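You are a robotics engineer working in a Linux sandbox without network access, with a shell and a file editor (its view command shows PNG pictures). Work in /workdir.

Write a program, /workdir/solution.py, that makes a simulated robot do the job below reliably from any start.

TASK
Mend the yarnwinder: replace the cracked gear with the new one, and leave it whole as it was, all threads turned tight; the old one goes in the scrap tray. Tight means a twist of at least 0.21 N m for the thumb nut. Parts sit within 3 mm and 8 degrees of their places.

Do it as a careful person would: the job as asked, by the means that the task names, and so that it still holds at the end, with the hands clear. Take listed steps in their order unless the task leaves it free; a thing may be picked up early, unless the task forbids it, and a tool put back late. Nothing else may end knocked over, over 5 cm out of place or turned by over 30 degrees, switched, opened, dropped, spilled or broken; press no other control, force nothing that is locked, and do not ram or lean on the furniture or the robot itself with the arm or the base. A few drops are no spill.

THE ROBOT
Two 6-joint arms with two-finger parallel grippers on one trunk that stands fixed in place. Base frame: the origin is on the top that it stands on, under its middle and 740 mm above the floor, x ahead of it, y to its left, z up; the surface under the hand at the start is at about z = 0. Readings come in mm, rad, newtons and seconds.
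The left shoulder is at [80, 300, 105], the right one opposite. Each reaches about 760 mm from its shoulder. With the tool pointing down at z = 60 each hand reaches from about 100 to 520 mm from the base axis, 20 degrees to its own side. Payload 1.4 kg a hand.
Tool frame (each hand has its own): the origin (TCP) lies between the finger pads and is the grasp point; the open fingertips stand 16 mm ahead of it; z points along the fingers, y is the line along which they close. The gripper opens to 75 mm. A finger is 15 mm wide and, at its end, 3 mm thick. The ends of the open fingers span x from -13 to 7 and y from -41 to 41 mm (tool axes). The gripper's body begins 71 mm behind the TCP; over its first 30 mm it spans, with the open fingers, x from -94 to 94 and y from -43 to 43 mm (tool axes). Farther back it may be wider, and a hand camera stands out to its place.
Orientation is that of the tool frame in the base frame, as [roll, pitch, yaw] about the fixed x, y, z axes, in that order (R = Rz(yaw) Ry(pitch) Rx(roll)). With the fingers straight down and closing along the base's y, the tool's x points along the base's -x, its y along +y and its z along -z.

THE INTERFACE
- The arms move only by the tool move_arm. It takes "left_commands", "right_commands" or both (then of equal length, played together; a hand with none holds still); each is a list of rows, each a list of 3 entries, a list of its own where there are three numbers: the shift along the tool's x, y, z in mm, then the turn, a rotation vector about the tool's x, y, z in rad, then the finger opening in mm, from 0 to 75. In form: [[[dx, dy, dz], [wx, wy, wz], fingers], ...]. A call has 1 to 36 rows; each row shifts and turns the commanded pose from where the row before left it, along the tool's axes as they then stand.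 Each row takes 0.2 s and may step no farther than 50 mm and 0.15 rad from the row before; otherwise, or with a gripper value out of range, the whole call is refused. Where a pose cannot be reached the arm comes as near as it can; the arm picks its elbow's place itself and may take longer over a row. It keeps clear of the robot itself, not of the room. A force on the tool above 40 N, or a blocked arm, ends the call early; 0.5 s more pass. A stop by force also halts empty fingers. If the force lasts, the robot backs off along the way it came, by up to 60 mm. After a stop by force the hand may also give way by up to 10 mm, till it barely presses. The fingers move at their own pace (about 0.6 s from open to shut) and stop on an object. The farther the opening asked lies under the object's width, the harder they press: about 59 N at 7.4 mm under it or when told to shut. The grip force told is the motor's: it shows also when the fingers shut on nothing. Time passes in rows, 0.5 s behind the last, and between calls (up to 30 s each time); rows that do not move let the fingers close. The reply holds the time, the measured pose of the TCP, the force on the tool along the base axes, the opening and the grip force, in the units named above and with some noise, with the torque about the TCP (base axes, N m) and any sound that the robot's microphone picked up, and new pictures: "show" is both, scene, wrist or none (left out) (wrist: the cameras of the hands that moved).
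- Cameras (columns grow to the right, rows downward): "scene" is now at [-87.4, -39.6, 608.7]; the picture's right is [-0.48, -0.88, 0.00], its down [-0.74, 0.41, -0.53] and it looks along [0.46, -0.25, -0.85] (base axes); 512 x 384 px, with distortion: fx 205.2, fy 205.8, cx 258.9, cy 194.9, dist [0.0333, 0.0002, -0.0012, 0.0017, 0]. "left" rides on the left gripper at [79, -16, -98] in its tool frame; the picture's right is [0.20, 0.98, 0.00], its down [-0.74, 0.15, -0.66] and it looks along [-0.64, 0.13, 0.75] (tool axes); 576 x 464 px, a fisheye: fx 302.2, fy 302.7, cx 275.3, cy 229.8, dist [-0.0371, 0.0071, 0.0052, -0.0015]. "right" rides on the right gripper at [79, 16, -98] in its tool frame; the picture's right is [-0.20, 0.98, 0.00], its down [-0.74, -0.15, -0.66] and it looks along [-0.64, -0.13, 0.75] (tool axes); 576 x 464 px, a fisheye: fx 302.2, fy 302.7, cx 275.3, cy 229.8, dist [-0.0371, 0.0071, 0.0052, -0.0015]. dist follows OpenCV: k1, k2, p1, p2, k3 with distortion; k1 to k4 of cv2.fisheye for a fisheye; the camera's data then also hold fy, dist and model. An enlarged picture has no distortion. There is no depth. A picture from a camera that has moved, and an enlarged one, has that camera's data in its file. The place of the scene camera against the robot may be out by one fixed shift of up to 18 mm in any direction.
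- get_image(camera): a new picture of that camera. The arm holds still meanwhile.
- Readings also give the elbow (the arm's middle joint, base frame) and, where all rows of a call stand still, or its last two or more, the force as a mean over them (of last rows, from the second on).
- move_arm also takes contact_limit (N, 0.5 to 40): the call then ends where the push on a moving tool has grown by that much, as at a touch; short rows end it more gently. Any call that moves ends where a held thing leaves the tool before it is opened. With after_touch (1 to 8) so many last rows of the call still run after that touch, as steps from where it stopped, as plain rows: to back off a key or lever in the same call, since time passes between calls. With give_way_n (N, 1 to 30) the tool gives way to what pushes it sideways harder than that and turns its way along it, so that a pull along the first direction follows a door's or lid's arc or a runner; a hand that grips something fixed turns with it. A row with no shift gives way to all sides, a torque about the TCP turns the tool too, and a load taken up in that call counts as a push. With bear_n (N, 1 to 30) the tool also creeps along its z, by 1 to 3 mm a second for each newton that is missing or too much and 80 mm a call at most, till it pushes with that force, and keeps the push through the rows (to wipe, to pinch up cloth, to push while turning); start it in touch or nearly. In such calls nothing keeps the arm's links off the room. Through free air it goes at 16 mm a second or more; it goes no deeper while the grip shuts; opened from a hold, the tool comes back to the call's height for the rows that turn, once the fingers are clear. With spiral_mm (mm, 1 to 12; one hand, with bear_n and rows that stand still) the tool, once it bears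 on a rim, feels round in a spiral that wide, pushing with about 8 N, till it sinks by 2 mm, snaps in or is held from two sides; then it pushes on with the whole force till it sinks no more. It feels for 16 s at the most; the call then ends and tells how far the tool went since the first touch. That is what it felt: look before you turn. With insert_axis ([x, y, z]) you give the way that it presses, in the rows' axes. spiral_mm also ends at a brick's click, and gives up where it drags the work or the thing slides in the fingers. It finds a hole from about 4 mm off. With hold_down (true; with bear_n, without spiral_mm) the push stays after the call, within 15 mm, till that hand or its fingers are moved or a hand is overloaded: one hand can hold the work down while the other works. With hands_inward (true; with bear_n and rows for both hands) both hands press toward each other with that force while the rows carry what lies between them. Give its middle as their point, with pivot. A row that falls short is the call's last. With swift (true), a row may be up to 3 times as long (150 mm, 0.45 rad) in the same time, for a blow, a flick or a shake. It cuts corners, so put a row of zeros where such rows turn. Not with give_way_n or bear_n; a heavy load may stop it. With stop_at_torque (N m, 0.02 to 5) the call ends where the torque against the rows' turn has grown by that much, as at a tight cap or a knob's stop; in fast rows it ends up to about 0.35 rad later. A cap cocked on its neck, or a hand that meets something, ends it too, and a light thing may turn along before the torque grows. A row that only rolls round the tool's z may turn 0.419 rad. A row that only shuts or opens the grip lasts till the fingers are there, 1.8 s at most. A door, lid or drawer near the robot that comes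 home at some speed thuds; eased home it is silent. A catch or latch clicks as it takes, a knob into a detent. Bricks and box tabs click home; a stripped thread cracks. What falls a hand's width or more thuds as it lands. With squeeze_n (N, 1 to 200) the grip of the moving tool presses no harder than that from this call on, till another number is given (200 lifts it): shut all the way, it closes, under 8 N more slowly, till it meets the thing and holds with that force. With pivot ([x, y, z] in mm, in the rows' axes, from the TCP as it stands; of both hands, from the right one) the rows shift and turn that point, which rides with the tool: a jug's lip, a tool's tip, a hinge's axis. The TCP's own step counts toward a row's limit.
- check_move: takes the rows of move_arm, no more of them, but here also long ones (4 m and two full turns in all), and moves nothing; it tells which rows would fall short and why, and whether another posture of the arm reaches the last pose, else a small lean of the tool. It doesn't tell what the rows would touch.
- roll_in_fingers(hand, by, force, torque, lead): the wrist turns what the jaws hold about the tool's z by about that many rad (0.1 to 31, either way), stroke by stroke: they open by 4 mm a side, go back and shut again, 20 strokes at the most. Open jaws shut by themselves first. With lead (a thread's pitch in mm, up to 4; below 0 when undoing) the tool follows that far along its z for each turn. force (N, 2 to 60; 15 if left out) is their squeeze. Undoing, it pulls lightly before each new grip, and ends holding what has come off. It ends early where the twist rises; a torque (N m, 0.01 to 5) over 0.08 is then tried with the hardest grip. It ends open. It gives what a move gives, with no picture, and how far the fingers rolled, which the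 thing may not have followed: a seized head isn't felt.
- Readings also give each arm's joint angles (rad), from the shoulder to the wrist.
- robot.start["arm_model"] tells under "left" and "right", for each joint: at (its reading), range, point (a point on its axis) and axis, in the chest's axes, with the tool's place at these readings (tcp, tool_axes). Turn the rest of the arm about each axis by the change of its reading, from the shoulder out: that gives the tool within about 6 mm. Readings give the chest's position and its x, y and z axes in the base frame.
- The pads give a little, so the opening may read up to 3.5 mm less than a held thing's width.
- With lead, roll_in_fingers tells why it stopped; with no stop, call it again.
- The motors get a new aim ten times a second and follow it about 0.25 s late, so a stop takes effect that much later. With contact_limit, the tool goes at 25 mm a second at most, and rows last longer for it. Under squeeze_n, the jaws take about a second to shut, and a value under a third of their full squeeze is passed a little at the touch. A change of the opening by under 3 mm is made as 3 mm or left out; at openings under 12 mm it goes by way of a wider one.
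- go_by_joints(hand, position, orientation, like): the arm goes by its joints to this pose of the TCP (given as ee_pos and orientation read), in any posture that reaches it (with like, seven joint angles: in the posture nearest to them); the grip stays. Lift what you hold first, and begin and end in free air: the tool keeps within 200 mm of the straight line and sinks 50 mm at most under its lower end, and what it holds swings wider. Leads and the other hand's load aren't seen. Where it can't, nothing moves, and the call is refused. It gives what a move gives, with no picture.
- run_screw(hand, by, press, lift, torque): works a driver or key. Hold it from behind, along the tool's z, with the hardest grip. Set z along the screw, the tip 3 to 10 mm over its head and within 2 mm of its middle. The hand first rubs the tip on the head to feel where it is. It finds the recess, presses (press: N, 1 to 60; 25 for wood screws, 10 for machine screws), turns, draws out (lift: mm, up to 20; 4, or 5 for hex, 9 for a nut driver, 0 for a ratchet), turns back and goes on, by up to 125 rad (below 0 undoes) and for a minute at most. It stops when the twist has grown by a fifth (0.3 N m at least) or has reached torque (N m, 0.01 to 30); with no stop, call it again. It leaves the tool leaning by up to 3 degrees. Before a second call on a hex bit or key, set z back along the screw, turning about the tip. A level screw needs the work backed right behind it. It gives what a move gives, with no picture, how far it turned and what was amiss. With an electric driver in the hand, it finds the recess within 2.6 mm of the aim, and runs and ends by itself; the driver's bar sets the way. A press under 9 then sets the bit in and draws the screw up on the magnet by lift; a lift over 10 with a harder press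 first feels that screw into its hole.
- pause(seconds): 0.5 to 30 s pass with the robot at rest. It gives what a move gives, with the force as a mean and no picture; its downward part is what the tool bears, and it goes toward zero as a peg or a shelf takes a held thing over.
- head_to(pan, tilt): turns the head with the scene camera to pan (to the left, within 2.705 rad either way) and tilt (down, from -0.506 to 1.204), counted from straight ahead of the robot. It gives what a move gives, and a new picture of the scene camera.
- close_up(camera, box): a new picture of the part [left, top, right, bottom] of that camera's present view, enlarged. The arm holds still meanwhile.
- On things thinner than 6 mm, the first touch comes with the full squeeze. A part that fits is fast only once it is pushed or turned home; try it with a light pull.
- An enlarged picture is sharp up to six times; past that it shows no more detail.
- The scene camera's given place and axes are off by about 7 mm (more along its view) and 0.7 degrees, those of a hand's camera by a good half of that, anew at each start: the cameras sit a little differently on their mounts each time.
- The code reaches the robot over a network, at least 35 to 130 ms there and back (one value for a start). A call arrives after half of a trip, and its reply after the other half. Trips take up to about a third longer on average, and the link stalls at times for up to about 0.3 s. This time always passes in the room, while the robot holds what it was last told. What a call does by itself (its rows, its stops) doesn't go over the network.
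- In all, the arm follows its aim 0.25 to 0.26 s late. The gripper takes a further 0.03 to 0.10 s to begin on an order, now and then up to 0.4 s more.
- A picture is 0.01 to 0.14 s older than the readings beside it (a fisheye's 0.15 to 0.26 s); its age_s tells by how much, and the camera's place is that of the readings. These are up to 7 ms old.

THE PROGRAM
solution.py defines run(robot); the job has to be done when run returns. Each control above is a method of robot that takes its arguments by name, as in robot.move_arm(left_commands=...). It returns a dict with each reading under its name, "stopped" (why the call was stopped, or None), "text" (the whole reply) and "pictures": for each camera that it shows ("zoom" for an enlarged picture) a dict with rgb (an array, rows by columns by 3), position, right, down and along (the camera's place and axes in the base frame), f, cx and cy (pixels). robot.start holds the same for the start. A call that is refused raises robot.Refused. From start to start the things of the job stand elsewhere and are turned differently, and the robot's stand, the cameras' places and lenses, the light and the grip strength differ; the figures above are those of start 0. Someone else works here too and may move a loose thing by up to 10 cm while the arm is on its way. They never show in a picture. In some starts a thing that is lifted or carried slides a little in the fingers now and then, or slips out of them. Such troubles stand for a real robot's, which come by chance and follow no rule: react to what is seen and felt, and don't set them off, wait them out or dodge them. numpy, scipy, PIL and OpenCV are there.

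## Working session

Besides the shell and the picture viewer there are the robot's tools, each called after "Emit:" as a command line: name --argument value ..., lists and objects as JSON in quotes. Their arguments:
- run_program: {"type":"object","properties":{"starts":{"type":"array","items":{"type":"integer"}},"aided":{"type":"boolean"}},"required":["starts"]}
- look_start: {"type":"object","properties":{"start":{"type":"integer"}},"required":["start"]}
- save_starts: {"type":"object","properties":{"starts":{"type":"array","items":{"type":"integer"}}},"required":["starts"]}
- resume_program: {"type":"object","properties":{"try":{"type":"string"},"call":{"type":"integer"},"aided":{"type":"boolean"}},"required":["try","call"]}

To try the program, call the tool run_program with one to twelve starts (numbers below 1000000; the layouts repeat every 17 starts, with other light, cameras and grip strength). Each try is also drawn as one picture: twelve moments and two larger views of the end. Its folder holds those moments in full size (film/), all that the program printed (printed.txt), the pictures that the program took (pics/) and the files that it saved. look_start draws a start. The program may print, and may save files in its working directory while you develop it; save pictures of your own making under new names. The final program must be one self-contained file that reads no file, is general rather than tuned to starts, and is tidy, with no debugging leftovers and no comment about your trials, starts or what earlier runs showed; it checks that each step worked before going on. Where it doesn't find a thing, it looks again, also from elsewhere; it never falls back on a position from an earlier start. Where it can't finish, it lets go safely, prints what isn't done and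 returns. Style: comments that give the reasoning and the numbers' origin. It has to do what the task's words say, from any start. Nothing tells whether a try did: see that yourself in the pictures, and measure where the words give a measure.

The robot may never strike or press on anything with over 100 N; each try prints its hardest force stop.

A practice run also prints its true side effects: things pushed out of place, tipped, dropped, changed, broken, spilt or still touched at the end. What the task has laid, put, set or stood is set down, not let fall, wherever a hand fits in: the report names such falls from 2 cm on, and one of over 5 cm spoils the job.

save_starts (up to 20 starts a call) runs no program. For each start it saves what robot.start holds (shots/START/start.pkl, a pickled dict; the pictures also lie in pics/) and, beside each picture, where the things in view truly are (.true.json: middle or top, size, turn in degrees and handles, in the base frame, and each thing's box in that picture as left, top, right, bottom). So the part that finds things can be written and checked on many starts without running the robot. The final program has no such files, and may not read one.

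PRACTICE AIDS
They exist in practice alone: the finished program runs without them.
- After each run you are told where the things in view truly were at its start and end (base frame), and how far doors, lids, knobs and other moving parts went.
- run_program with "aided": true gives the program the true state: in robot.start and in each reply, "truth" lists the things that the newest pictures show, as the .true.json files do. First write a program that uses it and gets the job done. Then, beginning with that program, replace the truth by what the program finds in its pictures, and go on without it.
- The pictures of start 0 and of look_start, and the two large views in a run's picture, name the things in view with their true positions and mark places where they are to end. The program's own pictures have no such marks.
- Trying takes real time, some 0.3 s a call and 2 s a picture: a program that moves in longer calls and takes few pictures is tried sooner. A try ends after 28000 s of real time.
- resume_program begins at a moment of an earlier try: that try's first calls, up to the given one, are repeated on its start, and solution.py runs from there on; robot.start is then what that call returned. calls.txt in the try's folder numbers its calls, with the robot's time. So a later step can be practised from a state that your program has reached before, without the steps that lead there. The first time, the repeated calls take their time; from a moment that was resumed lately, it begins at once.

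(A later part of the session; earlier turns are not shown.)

```bash
cd /workdir && wc -l src/*.py && awk 'length>120{print FILENAME":"FNR": "$0}' src/*.py
```

```text
   178 src/a_geom.py
   231 src/b_shape.py
   101 src/c_fit.py
    88 src/d_parts.py
   276 src/e_arm.py
   214 src/f_find.py
   101 src/f_plan.py
   363 src/g_bench.py
   384 src/h_move.py
   442 src/i_mend.py
  2378 total
src/a_geom.py:167:         """By how much (log brightness) a spot 5 mm wide at T, in the camera's frame, is darker than a ring 14 mm wide."""
src/c_fit.py:48:             scatter = width * np.sqrt(sum(line.weight @ line.shift(self.motion() @ T, self.motion(self.step + d) @ T) ** 2
src/c_fit.py:58:             steps = np.vstack([best, np.repeat(best, 25, 0) + width * rng.standard_normal((25 * len(best), 6)) @ root.T])
src/d_parts.py:29:     return [(piece, material, 1) for piece in [turned([(root, z), (root, z + 10)], sides=48)] + teeth(count, sections, phase)]
src/d_parts.py:52:              + [(turned([(3.8, 18), (3.8, 18.6), (2.3, 19.8)], x, y, 16), "steel", 1) for x in (38, -38) for y in (135, -135)]
src/d_parts.py:58: FLUTE = [(r - bevel, w, z) for r, w in ((14.8, 0.4), (13.5, 2.7)) for bevel, z in ((0.6, 5), (0, 5.6), (0, 14.4), (0.6, 15))]
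src/d_parts.py:62: CONE = Shape([(turned([(40, 0), (40, 3.4)], sides=48), "green", 1), (turned([(20.5, 3.4), (14.5, 82.3), (12.5, 84.3)]), "green", 1)])
src/d_parts.py:69: DOUBLE = Shape(wheel("blue", 20, 26.2, 12) + [(turned([(9.8, 22), (9.8, 35)]), "blue", 1), (turned([(15, 0), (15, 12)]), "blue", 0)],
src/e_arm.py:59:         # As check_move tells, the robot keeps its wrist, the middle of its hand and its camera so far from the arms' feet.
src/e_arm.py:96:         bend = 1.5 ** 2 * np.exp(-0.5 * apart / 1.2 ** 2) + 0.5 ** 2 * np.exp(-0.5 * apart.sum(1, keepdims=True) / 0.8 ** 2)
src/e_arm.py:144:         self.tried = []  # tool poses that the present step has missed or gripped in; another go is better made otherwise
src/f_find.py:136:         outside = np.minimum(*(self.sample(maps[counts.argmax()], poses, ring + z * UP) for z in (0, np.median(points[:, 2]))))
src/f_find.py:143:         ring = np.array([carry(upright(yaw=yaw), (np.ptp(shape.corners, axis=0).max() + 10, 0, 10)) for yaw in YAWS[::4]])
src/f_find.py:144:         return points[np.argsort(0.6 * self.sample(image, poses, ring).mean(1) - self.sample(image, poses, cloud).mean(1))[:250]]
src/f_find.py:182:         ink = cv2.GaussianBlur(np.minimum(1, 2 * cv2.morphologyEx(blue, cv2.MORPH_BLACKHAT, np.ones((15, 15)))), (0, 0), 1.2)
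src/f_find.py:184:         dark, bare = (carry(LEAN, [(0, 202.5 - 15 * j, 292.5 - 15 * i) for i, j in np.argwhere(marks == m)]) for m in "#.")
src/f_find.py:187:             score = self.sample(ink, poses, dark[::thinning]).mean(1) - self.sample(ink, poses, bare[::2 * thinning - 1]).mean(1)
src/f_plan.py:69:             p = start[:3, 3] + shares[:3] * (goal - start)[:3, 3] + rng.normal(0, 40 + 90 * width, 3) * (rng.random(3) < 0.5)
src/f_plan.py:71:         p[2] = rng.uniform(ends[:, 2, 3].max() if k % 8 > 3 else ends[:, 2, 3].min(), max(230 - 70 * steady, ends[:, 2, 3].max() + 20))
src/g_bench.py:9: KNOBS = {OLD_GEAR: [(0, 44, 24)], NEW_GEAR: [(0, 44, 24)], DOUBLE: [(0, 5, 33)], CONE: [(0, 58, 32.5)], CRANK: [(-40.3, 26, 15.8)]}
src/g_bench.py:51:         return hand_pose((0, 0, height), yaw, lean) @ pose((2.5 * (self.shape is NUT), 0, 4 * (abs(np.sin(lean)) > 0.7)))
src/g_bench.py:74:             yield self.roomy([upright(yaw=yaw) @ pose((x + 7, 0, z), (0, slant * DEG, 0)) @ hand_pose((0, 0, -7), side * 90 * DEG)
src/g_bench.py:83:             turns = [(tilt, 0) for tilt in ((0, 20, 45, 90) if self.shape in STUBBY else (0, 14, 28, 42, 70, 100, 120, 140, 160))]
src/g_bench.py:171:         return points[(TABLE_TOP.distance(carry(inv(self.base.pose), points)) < -margin) & (STAND.distance(points + 2 * UP) > 6)]
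src/g_bench.py:214:         fit = Fit(pictures, self.view(arm, group), self.cover(arm, group), camera @ pose(tool[:3, 3]), 2 * doubt + spread(0.7, 0.2))
src/g_bench.py:297:         hiding = [(shape, camera @ T) for shape, T in arm.hand_shapes() + self.view(arm, [arm.held] if arm.held else [])]
src/g_bench.py:312:         yaws = yaw_of(thing.pose) + np.array(range(-30, 31, 6) if thing.shape is BAR else range(0, 360, 15 if flat else 30)) * DEG
src/g_bench.py:320:             guesses = [([rest], lowered(standing(points, yaws), carry(rest, thing.shape.skin), below)) for rest in thing.tumbles()]
src/h_move.py:15:             joints = arm.chain.solve(nudged_all(np.r_[tools[i], raised(tools[i], rise)], -error))[1].reshape(2, -1).min(0)
src/h_move.py:21:                                       clearance(tools[i], points[points[:, 2] >= 0], things) + 5, lowest(tools[i], BODY) - 5])
src/h_move.py:23:             value = 15 + np.minimum(room, 16) + 60 * np.minimum(joints, 0.2) - 3 * swing[i] - 8 * np.abs(lean - 10 * DEG)
src/h_move.py:67:         cost = (np.linalg.norm((places - part.seat)[:, :2, 3], axis=1) + 2 * (behind + self.cramp(places[:, :3, 3])) - 4 * room
src/h_move.py:133:         choices = [(d, turn, lean) for d in (230, 280, 340, 420) for turn in np.arange(-100, 101, 20) * DEG for lean in LEANS]
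src/h_move.py:135:         # The fingers fill the picture from its middle down; the point is put 14 degrees above that, or else farther out.
src/h_move.py:137:             tools = np.array([hand_pose((0, 0, 0), arm.bearing(point) + side + turn, lean) for _, turn, lean in choices])
src/h_move.py:332:         now, soon, then = (clearance(standing(share * steps) @ part.pose, part.shape.skin, things, 60.0) for share in (0, 0.3, 1))
src/h_move.py:336:         for step in steps[np.argsort(self.cramp(steps + part.pose[:3, 3]) - then - 10 * np.minimum(soon - now, 4))[:12]]:
src/h_move.py:359:         apart = {p: np.hypot(*(p.pose - part.pose)[:2, 3]) for p in self.parts.values() if p is not part and p in self.loose()}
src/i_mend.py:37:             if not any(self.watch(arm, middle, side) and self.calibrate(arm) and self.look(arm) for side in (0, 0.4, -0.4)):
src/i_mend.py:40:         new, tray = Part("new gear", NEW_GEAR, old.seat, old.width, old.low, old.entry), Thing("scrap tray", TRAY, self.base.pose)
src/i_mend.py:95:         if not self.look(arm, part, spread((0.6, 0.6, 3), (1, 1, 0 if part.round else 2)), close=True) or not self.sits(part, rests):
src/i_mend.py:279:                 self.stroke(arm, [nut.width - 7] + self.swing(arm, nut, first, last, height - 1.5, PITCH), squeeze_n=200)
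src/i_mend.py:345:                 if self.spot_thing(self.hand_eye(arm), part, 70 + 60 * abs(side), flat=False) and self.confirm(part, side):
src/i_mend.py:359:         """One view leaves open how far off a part is and which way it lies, so it has to show from two of three sides."""
src/i_mend.py:408:         return ([("take off the " + p.name, self.take_off, p) for p in others] + [("scrap the cracked gear", self.scrap, old)]
```

```bash
cd /workdir && cat work/build.sh && cat work/ed.py && cat work/ex7.py && cat work/dev.py && ls runs | tail -5
```

```text
#!/bin/bash
cd /workdir; cat src/*.py "$@" > solution.py; python3 -c "compile(open('solution.py').read(),'solution.py','exec')"
def _p(f): return '/workdir/'+f if '/' in f else '/workdir/src/'+f+'.py'
def sub(f,a,b,n=1):
    f=_p(f);s=open(f).read();assert s.count(a)>=1,(f,a);open(f,'w').write(s.replace(a,b) if n==0 else s.replace(a,b,n))
def between(f,a,b,new):
    f=_p(f);s=open(f).read();i=s.index(a);j=s.index(b,i) if b else len(s);open(f,'w').write(s[:i]+new+s[j:])
_persist=Mender.persist;NSTEP=[0]
def persist(s,step,*parts):
    log('=====',NSTEP[0],step.__name__,*[p.name for p in parts]);_persist(s,step,*parts);save(s,'%02d'%NSTEP[0]);NSTEP[0]+=1
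Mender.persist=persist
_run=run
@guarded
def run(robot):
    global ROBOT,JOB
    ROBOT=Logged(robot);init=Mender.__init__
    def remember(s,r):
        global JOB
        JOB=s;init(s,r)
    Mender.__init__=remember
    _run(ROBOT);save(JOB,'end')

# ================= development harness
import pickle,sys,time,os,json,traceback
np.set_printoptions(precision=2,suppress=True,linewidth=200)
import builtins
_LOG=open('log.txt','w') if os.getcwd()!='/workdir' else open('/tmp/log.txt','w')
def log(*a,**k): builtins.print(*a,**k,file=_LOG,flush=True)
def print(*a): builtins.print('#%d'%ROBOT.calls,*a);log('PRINT',*a)
U6=np.array([1,1,1,57.3,57.3,57.3]);LASTTRUTH=[];ROBOT=None;JOB=None;KEEP=True
class Logged:
    def __init__(s,robot,calls=0):
        s.r=robot;s.start=robot.start;s.Refused=robot.Refused;s.calls=calls;s.t=0
    def __getattr__(s,n):
        if n.startswith('__'): raise AttributeError(n)
        def f(**k):
            global LASTTRUTH
            s.calls+=1;r=getattr(s.r,n)(**k);s.t=r.get('t',s.t)
            if r.get('truth'): LASTTRUTH=r['truth']
            extra=[l for l in r['text'].split('\n') if l and 'changed by as much' not in l and not l.startswith(('left_','right_','chest','head','t:','left joints','right joints','truth','stops so far'))] if n not in('get_image','close_up') else []
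            if extra: log('      [%d %s] %s'%(s.calls,n,' | '.join(extra)[:300]))
            return r
        return f
def report(arm,tag):
    log('   %-10s #%d t%.0f %s'%(tag,ROBOT.calls,ROBOT.t,arm.side[0]),arm.tool[:3,3].round(1),'yaw %.0f lean %.0f'%(hand_yaw(arm.tool)/DEG,np.arccos(-arm.tool[2,2])/DEG),'r-c',(gap(arm.read,arm.command)*U6).round(1),'F',arm.force.round(0),'Mz',arm.moment[2],'w',arm.width)
SHAPES={k:v for k,v in list(globals().items()) if isinstance(v,Shape)}
def sname(sh): return ([k for k,v in SHAPES.items() if v is sh] or ['finger'])[0]
class Saver(pickle.Pickler):
    def persistent_id(s,o):
        if isinstance(o,Logged): return 'ROBOT'
        if isinstance(o,Shape): return sname(o)
        if isinstance(o,type) and globals().get(o.__name__) is o and o.__module__ in('<run_path>','__main__','builtins'): return o.__name__
class Loader(pickle.Unpickler):
    def persistent_load(s,n): return globals()[n]
def save(job,name):
    for a in job.arms: a.reply={k:v for k,v in a.reply.items() if k!='pictures'}
    Saver(open('ck_%s.pkl'%name,'wb')).dump((ROBOT.calls,job));log('== checkpoint',name,'call',ROBOT.calls,'t',ROBOT.t)
def load(robot,path):
    global ROBOT,JOB
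    ROBOT=Logged(robot);ROBOT.calls,JOB=Loader(open(path,'rb')).load()
    if 'room' not in JOB.__dict__: JOB.stand=JOB.fixed.pop(0);JOB.room=[JOB.stand]+[Thing('wall',WALL,JOB.base.pose@T) for T in WALLS]
    for t in JOB.things()+[a.held for a in JOB.arms if a.held]:
        for k,v in dict(unsure=False,lost=False,doubt=None,trail=[],scrapped=t.shape is OLD_GEAR and 2<t.pose[2,3]<6).items(): t.__dict__.setdefault(k,v)
    for t in JOB.parts.values():
        if 'handle' not in t.__dict__: t.handle=t.usual=(0,t.low,t.__dict__['width'])
    for a in JOB.arms: a.__dict__.setdefault('tried',[])
    JOB.__dict__.setdefault('leaflet',JOB.fixed[-1])
    return JOB
def begin(robot):
    global ROBOT,JOB
    ROBOT=Logged(robot);JOB=Mender(ROBOT);return JOB
def packed(p): return dict(rgb=cv2.imencode('.jpg',p.rgb.astype(np.uint8),[1,97,cv2.IMWRITE_JPEG_SAMPLING_FACTOR,cv2.IMWRITE_JPEG_SAMPLING_FACTOR_444])[1],f=p.f[0],fy=p.f[1],cx=p.centre[0],cy=p.centre[1],model=p.model,dist=p.dist,position=p.read[:3,3],right=p.read[:3,0],down=p.read[:3,1],along=p.read[:3,2])
_refine=Fit.refine;NFIT=[0]
def refine(s,*a,**k):
    _refine(s,*a,**k);NFIT[0]+=1;log('      fit%d %s q%.2f len%d'%(NFIT[0],'+'.join(sname(g[0]) for g in s.group),s.quality,s.length),(s.step*U6).round(1))
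    if KEEP and len(s.pictures[0].__dict__.setdefault('kept',[]))<3 and (s.quality<0.72 or KEEP==2) and not s.pictures[0].kept.append(1): Saver(open('fit_%04d.pkl'%NFIT[0],'wb')).dump(dict(pics=[packed(p) for p in s.pictures],group=s.group if sname(s.group[0][0])!='finger' else [],others=[o for o in s.others if sname(o[0])!='finger'],fingers=[T for sh,T in s.group+s.others if sname(sh)=='finger'],about=s.about,doubt=s.doubt,step=s.step,call=ROBOT.calls))
    return s
Fit.refine=refine
def trace(cls,name,after):
    f=getattr(cls,name);static=isinstance(cls.__dict__[name],staticmethod)
    def g(*a,**k):
        r=f(*a,**k);after(r,*a,**k);return r
    setattr(cls,name,staticmethod(g) if static else g)
OFFSET=np.zeros(3)
def tru(part,T=None):
    T=part.pose if T is None else T
    if hasattr(JOB,'truthW'): T=JOB.truthW@inv(JOB.base.pose)@T
    out=[(np.linalg.norm(np.array(t['centre'])-T[:3,3]),t) for t in LASTTRUTH if t['name']==('thumb nut' if 'nut' in part.name else part.name)]
    if not out: return ()
    t=min(out,key=lambda x:x[0])[1];c=carry(T,(part.shape.corners.max(0)+part.shape.corners.min(0))/2)
    return 'est-true',(c-t['centre']).round(1),'yaw %.1f/%.0f tilt %.1f/%d'%(yaw_of(T)/DEG,wrap((t['yaw']+90)*DEG)/DEG,tilt_of(T)/DEG,t['tilt'])
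def _fw(r,s):
    t=[t for t in s.robot.start.get('truth',[]) if t['name']=='bridge bar']
    if t: s.truthW=upright(*t[0]['centre'][:2]);log('winder error',gap(s.base.pose,s.truthW)*U6)
trace(Bench,'find_winder',_fw)
trace(Bench,'locate',lambda r,s,arm,pics,part,*a,**k:log('      #%d %s %s'%(ROBOT.calls,part.name,'at' if r else 'NOT at'),part.pose[:3,3].round(1),*tru(part)))
trace(Bench,'spot_thing',lambda r,s,eye,part,*a,**k:(r or not a) and log('      #%d spot %s by %s: %s'%(ROBOT.calls,part.name,eye.name,r),part.pose[:3,3].round(1),*tru(part)))
trace(Bench,'review',lambda r,*a:r and print('moved'))
def _held(arm,tag):
    report(arm,tag)
    if arm.held: log('         above seat %.1f'%(arm.tool@arm.hold-arm.held.seat)[2,3],*tru(arm.held,arm.tool@arm.hold))
trace(Arm,'bear',lambda r,s,*a,**k:_held(s,'bear'))
trace(Arm,'shift',lambda r,s,*a,**k:_held(s,'touch') if 'contact_limit' in k else report(s,'twist') if k.get('rest')==3 else None)
for _n in ('travel','reach_for','close_on','lift'): trace(Mover,_n,lambda r,s,arm,*a,_n=_n,**k:report(arm,_n))
for _n in ('straddle','aim','turn_home'): trace(Mender,_n,lambda r,s,arm,*a,_n=_n,**k:report(arm,_n))
trace(Mender,'plan_strokes',lambda r,*a:log('   strokes',r[0].side,round(r[1]/DEG),round(r[2]/DEG)))
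trace(Mender,'stroke',lambda r,arm,*a,**k:report(arm,'stroke') if k else None)
_recover=Mender.recover
def recover(s):
    for a in s.arms:
        if not a.parked: report(a,'TROUBLE')
    for t in s.things():
        if t.lost: log('   LOST',t.name,'at',t.pose[:3,3].round())
    save(s,'t%d'%ROBOT.calls);return _recover(s)
Mender.recover=recover
trace(Mender,'find_again',lambda r,s,part:log('   FOUND',part.name,part.pose[:3,3].round(1),*tru(part)))
trace(Mender,'confirm',lambda r,s,part,side:log('   CONFIRM',r,part.name,part.pose[:3,3].round(1),*tru(part)))
def guarded(f):
    def run(robot):
        try: f(robot)
        except Exception as e: log(traceback.format_exc());print('FAILED',repr(e)[:300])
    return run
def do_steps(job,first=0,last=99):
    for k,(text,step,part) in list(enumerate(job.steps()))[first:last]:
        log('=====',k,text);job.persist(step,part);save(job,'%02d'%(k+1))
_send=Arm.send
def send(s,*a,**k):
    f=s.force;r=_send(s,*a,**k)
    if 'passed its limit' in (s.reply['stopped'] or '') or (s.held and s.held.shape is CAP and s.held.over_seat(s.tool@s.hold) and (s.tool@s.hold-s.held.seat)[2,3]<3): log('   force before',f);report(s,'send')
    return r
Arm.send=send
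042_start82
042_start83
042_start92
042_start95
042_start96
```

```bash
cd /workdir && cp -r src work/src_043pre && cat src/a_geom.py src/c_fit.py src/d_parts.py
```

```text
"""Mends the yarnwinder: strips it down to the cracked gear, scraps that, and rebuilds it round the new one.

The arms' readings are off by millimetres and degrees, while the fits leave about 1 mm of play. So all things are
modelled as convex pieces, with sizes measured from pictures, and their outlines are fitted to what the cameras show.
The winder is the reference: each sight of it tells a hand where it truly is, and each part is found again before it
is taken, in the fingers, and after it is let go. Grasps, ways and places to lay parts aside are planned from the
same models. A step that goes wrong raises Trouble; then the hands are freed, lost parts are sought and stood up,
and the step is tried again.
"""
from contextlib import suppress
from functools import cached_property

import cv2
import numpy as np
from scipy.linalg import cho_factor, cho_solve
from scipy.ndimage import gaussian_filter1d
from scipy.sparse.csgraph import dijkstra
from scipy.spatial import ConvexHull
from scipy.spatial.transform import Rotation

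# Lengths are in mm, angles in rad; a pose is a 4 x 4 matrix.
DEG = np.pi / 180
UP = np.array([0.0, 0.0, 1.0])


def pose(p=(0, 0, 0), turn=(0, 0, 0)):
    """The pose at p, turned by a rotation vector."""
    T = np.eye(4)
    T[:3, :3] = cv2.Rodrigues(np.array(turn, float))[0]
    T[:3, 3] = p
    return T


def upright(x=0.0, y=0.0, z=0.0, yaw=0.0):
    return pose((x, y, z), (0, 0, yaw))


def inv(T):
    U = np.eye(4)
    U[:3, :3] = T[:3, :3].T
    U[:3, 3] = -T[:3, :3].T @ T[:3, 3]
    return U


def carry(T, points):
    return np.asarray(points, float) @ T[:3, :3].T + T[:3, 3]


def rotvec(R):
    return Rotation.from_matrix(R[:3, :3]).as_rotvec()


def nudged(T, step):
    """T shifted by step[:3] and turned about its own origin by step[3:], both in the outer frame."""
    U = pose(T[:3, 3] + step[:3], step[3:6])
    U[:3, :3] = U[:3, :3] @ T[:3, :3]
    return U


def gap(A, B):
    """The step that nudges B into A."""
    return np.r_[A[:3, 3] - B[:3, 3], rotvec(A[:3, :3] @ B[:3, :3].T)]


def raised(T, height):
    return pose((0, 0, height)) @ T


def poses_of(steps):
    T = np.tile(np.eye(4), (len(steps), 1, 1))
    T[:, :3, :3], T[:, :3, 3] = Rotation.from_rotvec(steps[:, 3:]).as_matrix(), steps[:, :3]
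    return T


def nudged_all(poses, steps):
    """As nudged, for many poses, many steps or both."""
    moves = poses_of(np.atleast_2d(steps))
    T = moves @ poses
    T[:, :3, 3] = poses[..., :3, 3] + moves[:, :3, 3]
    return T


def unit(v):
    return v / np.maximum(np.linalg.norm(v, axis=-1, keepdims=True), 1e-9)


def wrap(angle, period=2 * np.pi):
    return (angle + period / 2) % period - period / 2


def yaw_of(T):
    return np.arctan2(T[1, 0] - T[0, 1], T[0, 0] + T[1, 1])


def tilt_of(T):
    return np.arccos(np.clip(T[2, 2], -1, 1))


def level(T, z=0.0):
    """The upright pose at height z that lies under T."""
    return upright(*T[:2, 3], z, yaw_of(T))


class Picture:
    """A picture with its lens, and the camera's pose as the robot reads it."""

    def __init__(self, data):
        self.rgb = np.asarray(data["rgb"], np.float32)
        self.size = np.array(self.rgb.shape[1::-1])
        self.f = np.array([data["f"], data.get("fy", data["f"])])
        self.centre = np.array([data["cx"], data["cy"]])
        self.model = data.get("model")
        self.dist = np.array(data.get("dist", np.zeros(5)), float)
        u, _, v = np.linalg.svd(np.array([data["right"], data["down"], data["along"]], float).T)
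        self.read = pose(data["position"])
        self.read[:3, :3] = u @ v
        self.blurred = {}

    def project(self, P):
        """Pixels of points in the camera's frame."""
        k = self.dist
        if self.model == "fisheye":
            r = np.maximum(np.hypot(P[..., 0], P[..., 1]), 1e-9)
            a = np.minimum(np.arctan2(r, P[..., 2]), 1.3)
            a2 = a * a
            xy = P[..., :2] * (a * (1 + a2 * (k[0] + a2 * (k[1] + a2 * (k[2] + a2 * k[3])))) / r)[..., None]
        else:
            xy = P[..., :2] / np.maximum(P[..., 2:], 1e-3)
            if self.model:
                x, y = xy[..., 0], xy[..., 1]
                r2 = x * x + y * y
                g = 1 + r2 * (k[0] + r2 * (k[1] + r2 * k[4]))
                xy = np.stack([x * g + 2 * k[2] * x * y + k[3] * (r2 + 2 * x * x),
                               y * g + k[2] * (r2 + 2 * y * y) + 2 * k[3] * x * y], -1)
        return xy * self.f + self.centre

    def rays(self, pixels):
        """Unit rays in the camera's frame."""
        xy = ((np.asarray(pixels, float) - self.centre) / self.f).reshape(-1, 1, 2)
        if self.model == "fisheye":
            xy = cv2.fisheye.undistortPoints(xy, np.eye(3), self.dist)
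        elif self.model:
            xy = cv2.undistortPoints(xy, np.eye(3), self.dist)
        return unit(np.c_[xy.reshape(-1, 2), np.ones(len(xy))])

    def shows(self, P, margin=4):
        """Which points lie in the picture; a fisheye's is black beyond 62 degrees."""
        px = self.project(P)
        inside = ((px > margin) & (px < self.size - 1 - margin)).all(-1)
        return inside & (unit(P)[..., 2] > np.cos(60 * DEG))

    def box_round(self, P, margin, least, most):
        """A square in the picture round these points, from least to most pixels out from its middle."""
        px = np.clip(self.project(P), 0, self.size)
        half = np.clip(np.ptp(px, axis=0).max() / 2 + margin, least, most)
        middle = np.clip((px.min(0) + px.max(0)) / 2, half, self.size - half)
        return [*(middle - half), *(middle + half)]

    def at(self, pixels, image=None):
        pixels = np.asarray(pixels, np.float32)
        flat = pixels.reshape(len(pixels), -1, 2)
        out = cv2.remap(self.rgb if image is None else image, flat, None, cv2.INTER_LINEAR,
                        borderMode=cv2.BORDER_REPLICATE)
        return out.reshape(pixels.shape[:-1] + (-1,))

    def darkness(self, T):
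        """By how much (log brightness) a spot 5 mm wide at T, in the camera's frame, is darker than a ring 14 mm wide."""
        angle, radius = np.meshgrid(np.arange(0, 360, 10) * DEG, [0.7, 1.5, 2.3, 6.3, 7, 7.7])
        points = np.stack([radius * np.cos(angle), radius * np.sin(angle), 0 * radius], -1)
        grey = self.at(self.project(carry(T, points)), cv2.GaussianBlur(np.log(self.rgb.mean(2) + DARK), (0, 0), 1.2))
        return np.percentile(grey[3:], 25) - grey[:3].mean()

    def slopes(self, blur):
        """Slopes of the blurred log colour, along the rows and down the columns."""
        if blur not in self.blurred:
            image = cv2.GaussianBlur(np.log(self.rgb + DARK), (0, 0), blur)
            self.blurred[blur] = np.gradient(image, axis=1), np.gradient(image, axis=0)
        return self.blurred[blur]


# ---------------------------------------------------------------- fitting shapes to pictures

BLURS = (1.3, 2.0, 3.0, 4.5, 7.0)


def spread(shift, turn):
    """Covariance of a pose from its standard deviations (mm and degrees; one number or three)."""
    return np.diag(np.r_[np.ones(3) * shift, np.ones(3) * turn * DEG] ** 2 + np.r_[[1e-6] * 3, [1e-10] * 3])


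class Fit:
    """Moves a rigid group of things until its outline lies on the edges in pictures from one viewpoint.

    group and others are lists of (shape, pose in the camera's frame). The unknown is a step about the
    frame `about` (in the camera's frame too) whose prior has the covariance `doubt`.
    """

    def __init__(self, pictures, group, others, about, doubt):
        self.pictures, self.group, self.others = pictures, group, others
        self.about, self.doubt = about, doubt
        self.step = np.zeros(6)
        self.information, self.pull = np.zeros((6, 6)), np.zeros(6)
        self.quality, self.length = 0.0, 0.0

    def motion(self, step=None):
        step = self.step if step is None else step
        return self.about @ pose(step[:3], step[3:]) @ inv(self.about)

    def outlines(self, picture, most):
        things = [(shape, self.motion() @ T) for shape, T in self.group] + self.others
        lines = [(Outline(picture, things, k, most), T) for k, (_, T) in enumerate(self.group)]
        return [(line, T) for line, T in lines if len(line.point) > 1]

    def search(self, count=500):
        """Draws steps from the prior, then ever nearer to the best ones, and tries them on ever sharper edges."""
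        rng = np.random.default_rng(0)
        root = np.linalg.cholesky(self.doubt)
        steps, width = 1.2 * rng.standard_normal((2 * count, 6)) @ root.T, 1.0
        steps[0] = 0
        while True:
            lines = self.outlines(self.pictures[0], 120 // len(self.group) + 40)
            if not lines:
                return self
            weight = sum(line.weight.sum() for line, _ in lines)
            # How far, in pixels, this round's steps scatter the edges.
            scatter = width * np.sqrt(sum(line.weight @ line.shift(self.motion() @ T, self.motion(self.step + d) @ T) ** 2
                                          for line, T in lines for d in root.T) / weight)
            blur = BLURS[min(np.searchsorted(BLURS, scatter / 4), len(BLURS) - 1)]
            motions = self.about @ poses_of(steps) @ inv(self.about)
            score = sum(line.agreement(motions @ T, blur, self.motion() @ T) for line, T in lines) / weight
            best = steps[np.argsort(0.003 * (np.linalg.solve(root, steps.T) ** 2).sum(0) - score)[:count // 25]]
            self.step = best[0]
            if scatter < 2.5:
                return self
            width *= 0.45
            steps = np.vstack([best, np.repeat(best, 25, 0) + width * rng.standard_normal((25 * len(best), 6)) @ root.T])

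    def refine(self, reaches=(7, 5, 4, 3, 3)):
        """Robust least squares; reaches are the search ranges in pixels of the first picture."""
        prior = np.linalg.inv(self.doubt)
        for reach in reaches:
            lines = []
            for picture in self.pictures:
                wide = reach * max(1.0, picture.f[0] / self.pictures[0].f[0]) ** 0.75
                for line, T in self.outlines(picture, 500):
                    line.match(self.motion() @ T, wide)
                    lines.append((line, T, wide))
            if not lines:
                self.quality = self.length = 0.0
                return self
            scale = np.concatenate([line.scale for line, _, _ in lines])
            weight = np.concatenate([line.weight for line, _, _ in lines])
            found = np.concatenate([line.found for line, _, _ in lines])
            outward = np.concatenate([line.outward for line, _, _ in lines])
            outlier = np.concatenate([np.full(len(line.scale), wide / 2.5) for line, _, wide in lines])
            # An edge is good to 0.4 px and the model to 0.2 mm; errors are alike over some five points.
            variance = 5 * (0.4 ** 2 + (0.2 * scale) ** 2)

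            def misfit(step):
                motion = self.motion(step)
                return np.concatenate([line.misfit(motion @ T) for line, T, _ in lines])

            for _ in range(3):
                r = misfit(self.step)
                J = np.array([(misfit(self.step + d) - r) / d.sum() for d in np.diag([1e-2] * 3 + [1e-4] * 3)])
                w = weight * found / variance / (1 + (r / outlier) ** 2) ** 2
                # Blur and the model also make a whole outline some 0.3 mm too wide or narrow, which tells nothing.
                swell = 0.3 * scale * outward
                Jw = J * w - np.outer(J @ (w * swell), w * swell) / (1 + w @ swell ** 2)
                self.information = Jw @ J.T
                self.pull = self.information @ self.step - Jw @ r
                self.step = np.linalg.solve(self.information + prior, self.pull)
            good = weight * found * (np.abs(misfit(self.step)) < np.maximum(1.2, 0.7 * scale))
            self.length, self.quality = good.sum(), good.sum() / weight.sum()
        return self

    def surprise(self):
        """The step's size in standard deviations of the prior."""
        return np.sqrt(self.step @ np.linalg.solve(self.doubt, self.step))


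# ---------------------------------------------------------------- the winder and the hand

def finger(side):
    """One finger in the tool frame, shut; sections (z, near x, far x, inner y, near and far outer y)."""
    sections = [(15.2, 6.6, -5, 0, 2.7, 2), (-10.3, 6.3, -27.4, 0.5, 7.4, 4), (-54.4, 6.6, -48, 4, 25.5, 10)]
    a, b, c = ([(near, side * inner, z), (far, side * inner, z), (near, side * thick, z), (far, side * thin, z)]
               for z, near, far, inner, thick, thin in sections)
    return Shape([(np.array(a + b), "finger", 1), (np.array(b + c), "finger", 0.5)], spacing=1.0)


FINGERS = {1: finger(1), -1: finger(-1)}
PALM = Shape([(block(-70, 14, -45, 45, -90, -48), "finger", 0)])
# The body as the task gives it, the slab that carries the fingers, the camera, and the wrist on its roll axis.
BODY = np.vstack([skin(block(-94, 94, -43, 43, -101, -71), 14), skin(block(-85, 10, -43, 43, -71, -55), 10),
                  skin(block(60, 105, -40, 40, -135, -90), 20), skin(turned([(45, -100), (45, -230)], -44, 0, 12), 25)])


def hand_skin(opening):
    return np.vstack([BODY] + [FINGERS[s].skin + (0, s * opening / 2, 0) for s in (1, -1)])


def wheel(material, count, root, z, phase=0.0):
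    """A gear wheel of module 3, 10 mm thick from z up. Its teeth are pointed at both ends."""
    full, end = [(-0.5, 2.2), (3.4, 1.9), (6.2, 0.75)], [(-0.5, 1.2), (3.4, 0.8), (6.1, 0.15)]
    sections = [(root + r, w, z + h) for outline, heights in ((full, (1.4, 8.6)), (end, (0, 10)))
                for r, w in outline for h in heights]
    return [(piece, material, 1) for piece in [turned([(root, z), (root, z + 10)], sides=48)] + teeth(count, sections, phase)]


def shaft(material, radius, z):
    """A round hub from z up, and on it the hexagon of 16 mm that drives the crank or the cone."""
    return [(turned([(radius, z), (radius, 48.7), (radius - 1.2, 50)]), material, 1),
            (turned([(9.24, 50), (9.24, 62), (7.5, 64)], sides=6, phase=30 * DEG), material, 0.5)]


def big_gear(material):
    return Shape(wheel(material, 24, 32.3, 0) + shaft(material, 12, 10),
                 bulk=[turned([(38.5, 0), (38.5, 10)]), turned([(12, 10), (12, 50)]), turned([(9.3, 50), (9.3, 64)])])


# Each part stands on its foot at z = 0. In the winder's frame the bar runs along y and the crank points along -x.
STUD_Y, GEAR_Y, PINION_Y = 125.0, 52.0, -45.4
PLATE = block(-52, 52, -150, 150, -0.4, 18, 1.75)
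PINS = ([turned([(9, 18), (9, 56)], 0, y) for y in (STUD_Y, -STUD_Y)]
        + [turned([(3.9, foot), (3.9, top - 1.6), (2.9, top)], 0, y, 16)
           for y, foot, top in ((STUD_Y, 56, 86), (-STUD_Y, 56, 86), (GEAR_Y, 18, 94), (0, 18, 67.3))])
YARN_GUIDE = [turned([(1.5, 18), (1.5, 105)], 45, -86.7, 8),
              carry(pose((45, -86.7, 116), (0, 90 * DEG, 0)), turned([(11, -1.5), (11, 1.5)], sides=12))]
BASE = Shape([(PLATE, "beech", 1)]
             + [(turned([(3.8, 18), (3.8, 18.6), (2.3, 19.8)], x, y, 16), "steel", 1) for x in (38, -38) for y in (135, -135)]
             + [(turned([(9.1, 18), (9.1, 18.5)], 0, y), "brass", 0) for y in (GEAR_Y, 0)]
             + [(piece, "steel", 0.3) for piece in PINS] + [(piece, "steel", 0) for piece in YARN_GUIDE],
             bulk=[PLATE] + PINS + YARN_GUIDE)
BAR = Shape([(block(-21, 21, -143, 143, 0, 11, 0.4), "walnut", 1)],
            [(0, y, r) for y, r in ((STUD_Y, 4.7), (GEAR_Y, 12.8), (0, 4.7), (PINION_Y, 11), (-STUD_Y, 4.7))])
FLUTE = [(r - bevel, w, z) for r, w in ((14.8, 0.4), (13.5, 2.7)) for bevel, z in ((0.6, 5), (0, 5.6), (0, 14.4), (0.6, 15))]
NUT = Shape([(piece, "brass", 1) for piece in teeth(16, FLUTE)]
            + [(turned([(13.5, 5), (13.5, 15)]), "brass", 0), (turned([(9, 0), (9, 5)]), "brass", 0.5)],
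            bulk=[turned([(9, 0), (9, 5)]), turned([(14.8, 5), (14.8, 15)])], spacing=1.2)
CONE = Shape([(turned([(40, 0), (40, 3.4)], sides=48), "green", 1), (turned([(20.5, 3.4), (14.5, 82.3), (12.5, 84.3)]), "green", 1)])
CAP = Shape([(turned([(10.9, 0), (10.9, 11.8), (8.4, 14.6)]), "black", 1)], spacing=1.2)
# These two have much the same outline however they lie; this is the height of that outline's middle.
STUBBY = {NUT: 10, CAP: 7.3}
CRANK = Shape([(turned([(15, 0), (15, 14)]), "red", 1), (block(-47.6, 0, -7.6, 7.6, 0, 7, 0.6), "red", 1),
               (turned([(7.9, 7), (7.9, 37.5), (5, 42.4)], -40.3, 0, 24), "knob", 1)])
OLD_GEAR, NEW_GEAR = big_gear("ochre"), big_gear("orange")
DOUBLE = Shape(wheel("blue", 20, 26.2, 12) + [(turned([(9.8, 22), (9.8, 35)]), "blue", 1), (turned([(15, 0), (15, 12)]), "blue", 0)],
               bulk=[turned([(17.4, 0), (17.4, 12)]), turned([(32.4, 12), (32.4, 22)]), turned([(9.8, 22), (9.8, 35)])])
PINION = Shape(wheel("black", 10, 11, 12, 18 * DEG) + shaft("black", 10.1, 0),
               bulk=[turned([(17.3, 12), (17.3, 22)]), turned([(10.1, 0), (10.1, 64)])])
TRAY_FLOOR = 4.0
# The tray is as grey as its own shadow, so its far edges often do not show.
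POSTS = [turned([(6.5, 0), (7, 26), (5.5, 28)], x, y, 16) for x, y in ((-58, -68), (58, -68), (58, 68), (-58, 68))]
TRAY = Shape([(np.vstack([POSTS[k - 1], POSTS[k]]), "slate", 1) for k in range(4)]
             + [(block(-58, 58, -68, 68, 0, TRAY_FLOOR), "slate", 0)],
             bulk=[block(-65, 65, -75, 75, 0, TRAY_FLOOR)] + [block(x - 2, x + 2, -75, 75, 0, 28) for x in (-63, 63)]
             + [block(-65, 65, y - 2, y + 2, 0, 28) for y in (-73, 73)], plain=0.48)
LEAFLET = Shape([(block(0, 3, -210, 210, 0, 298), "table", 1)])
LEAN = pose(turn=(0, 27.5 * DEG, 0))
# The winder is screwed to the table, so it tells where the table ends; walls and other furniture stand beyond that.
TABLE_TOP = Shape([(block(-380, 420, -670, 700, -100, 100), "table", 0)])
WALL = Shape([(block(0, 100, -900, 900, 0, 700), "table", 0)])
WALLS = [upright(420), upright(0, 770, 0, 90 * DEG), upright(0, -740, 0, -90 * DEG)]
STAND = Shape([(turned([(55, 0), (55, 600)], 10, 0, 12), "finger", 0)]
              + [(block(28, 100, y - 103, y + 103, 0, 8), "finger", 0) for y in (300, -300)]
              + [(turned([(55, 0), (55, 170)], 65, y, 12), "finger", 0) for y in (300, -300)])
```

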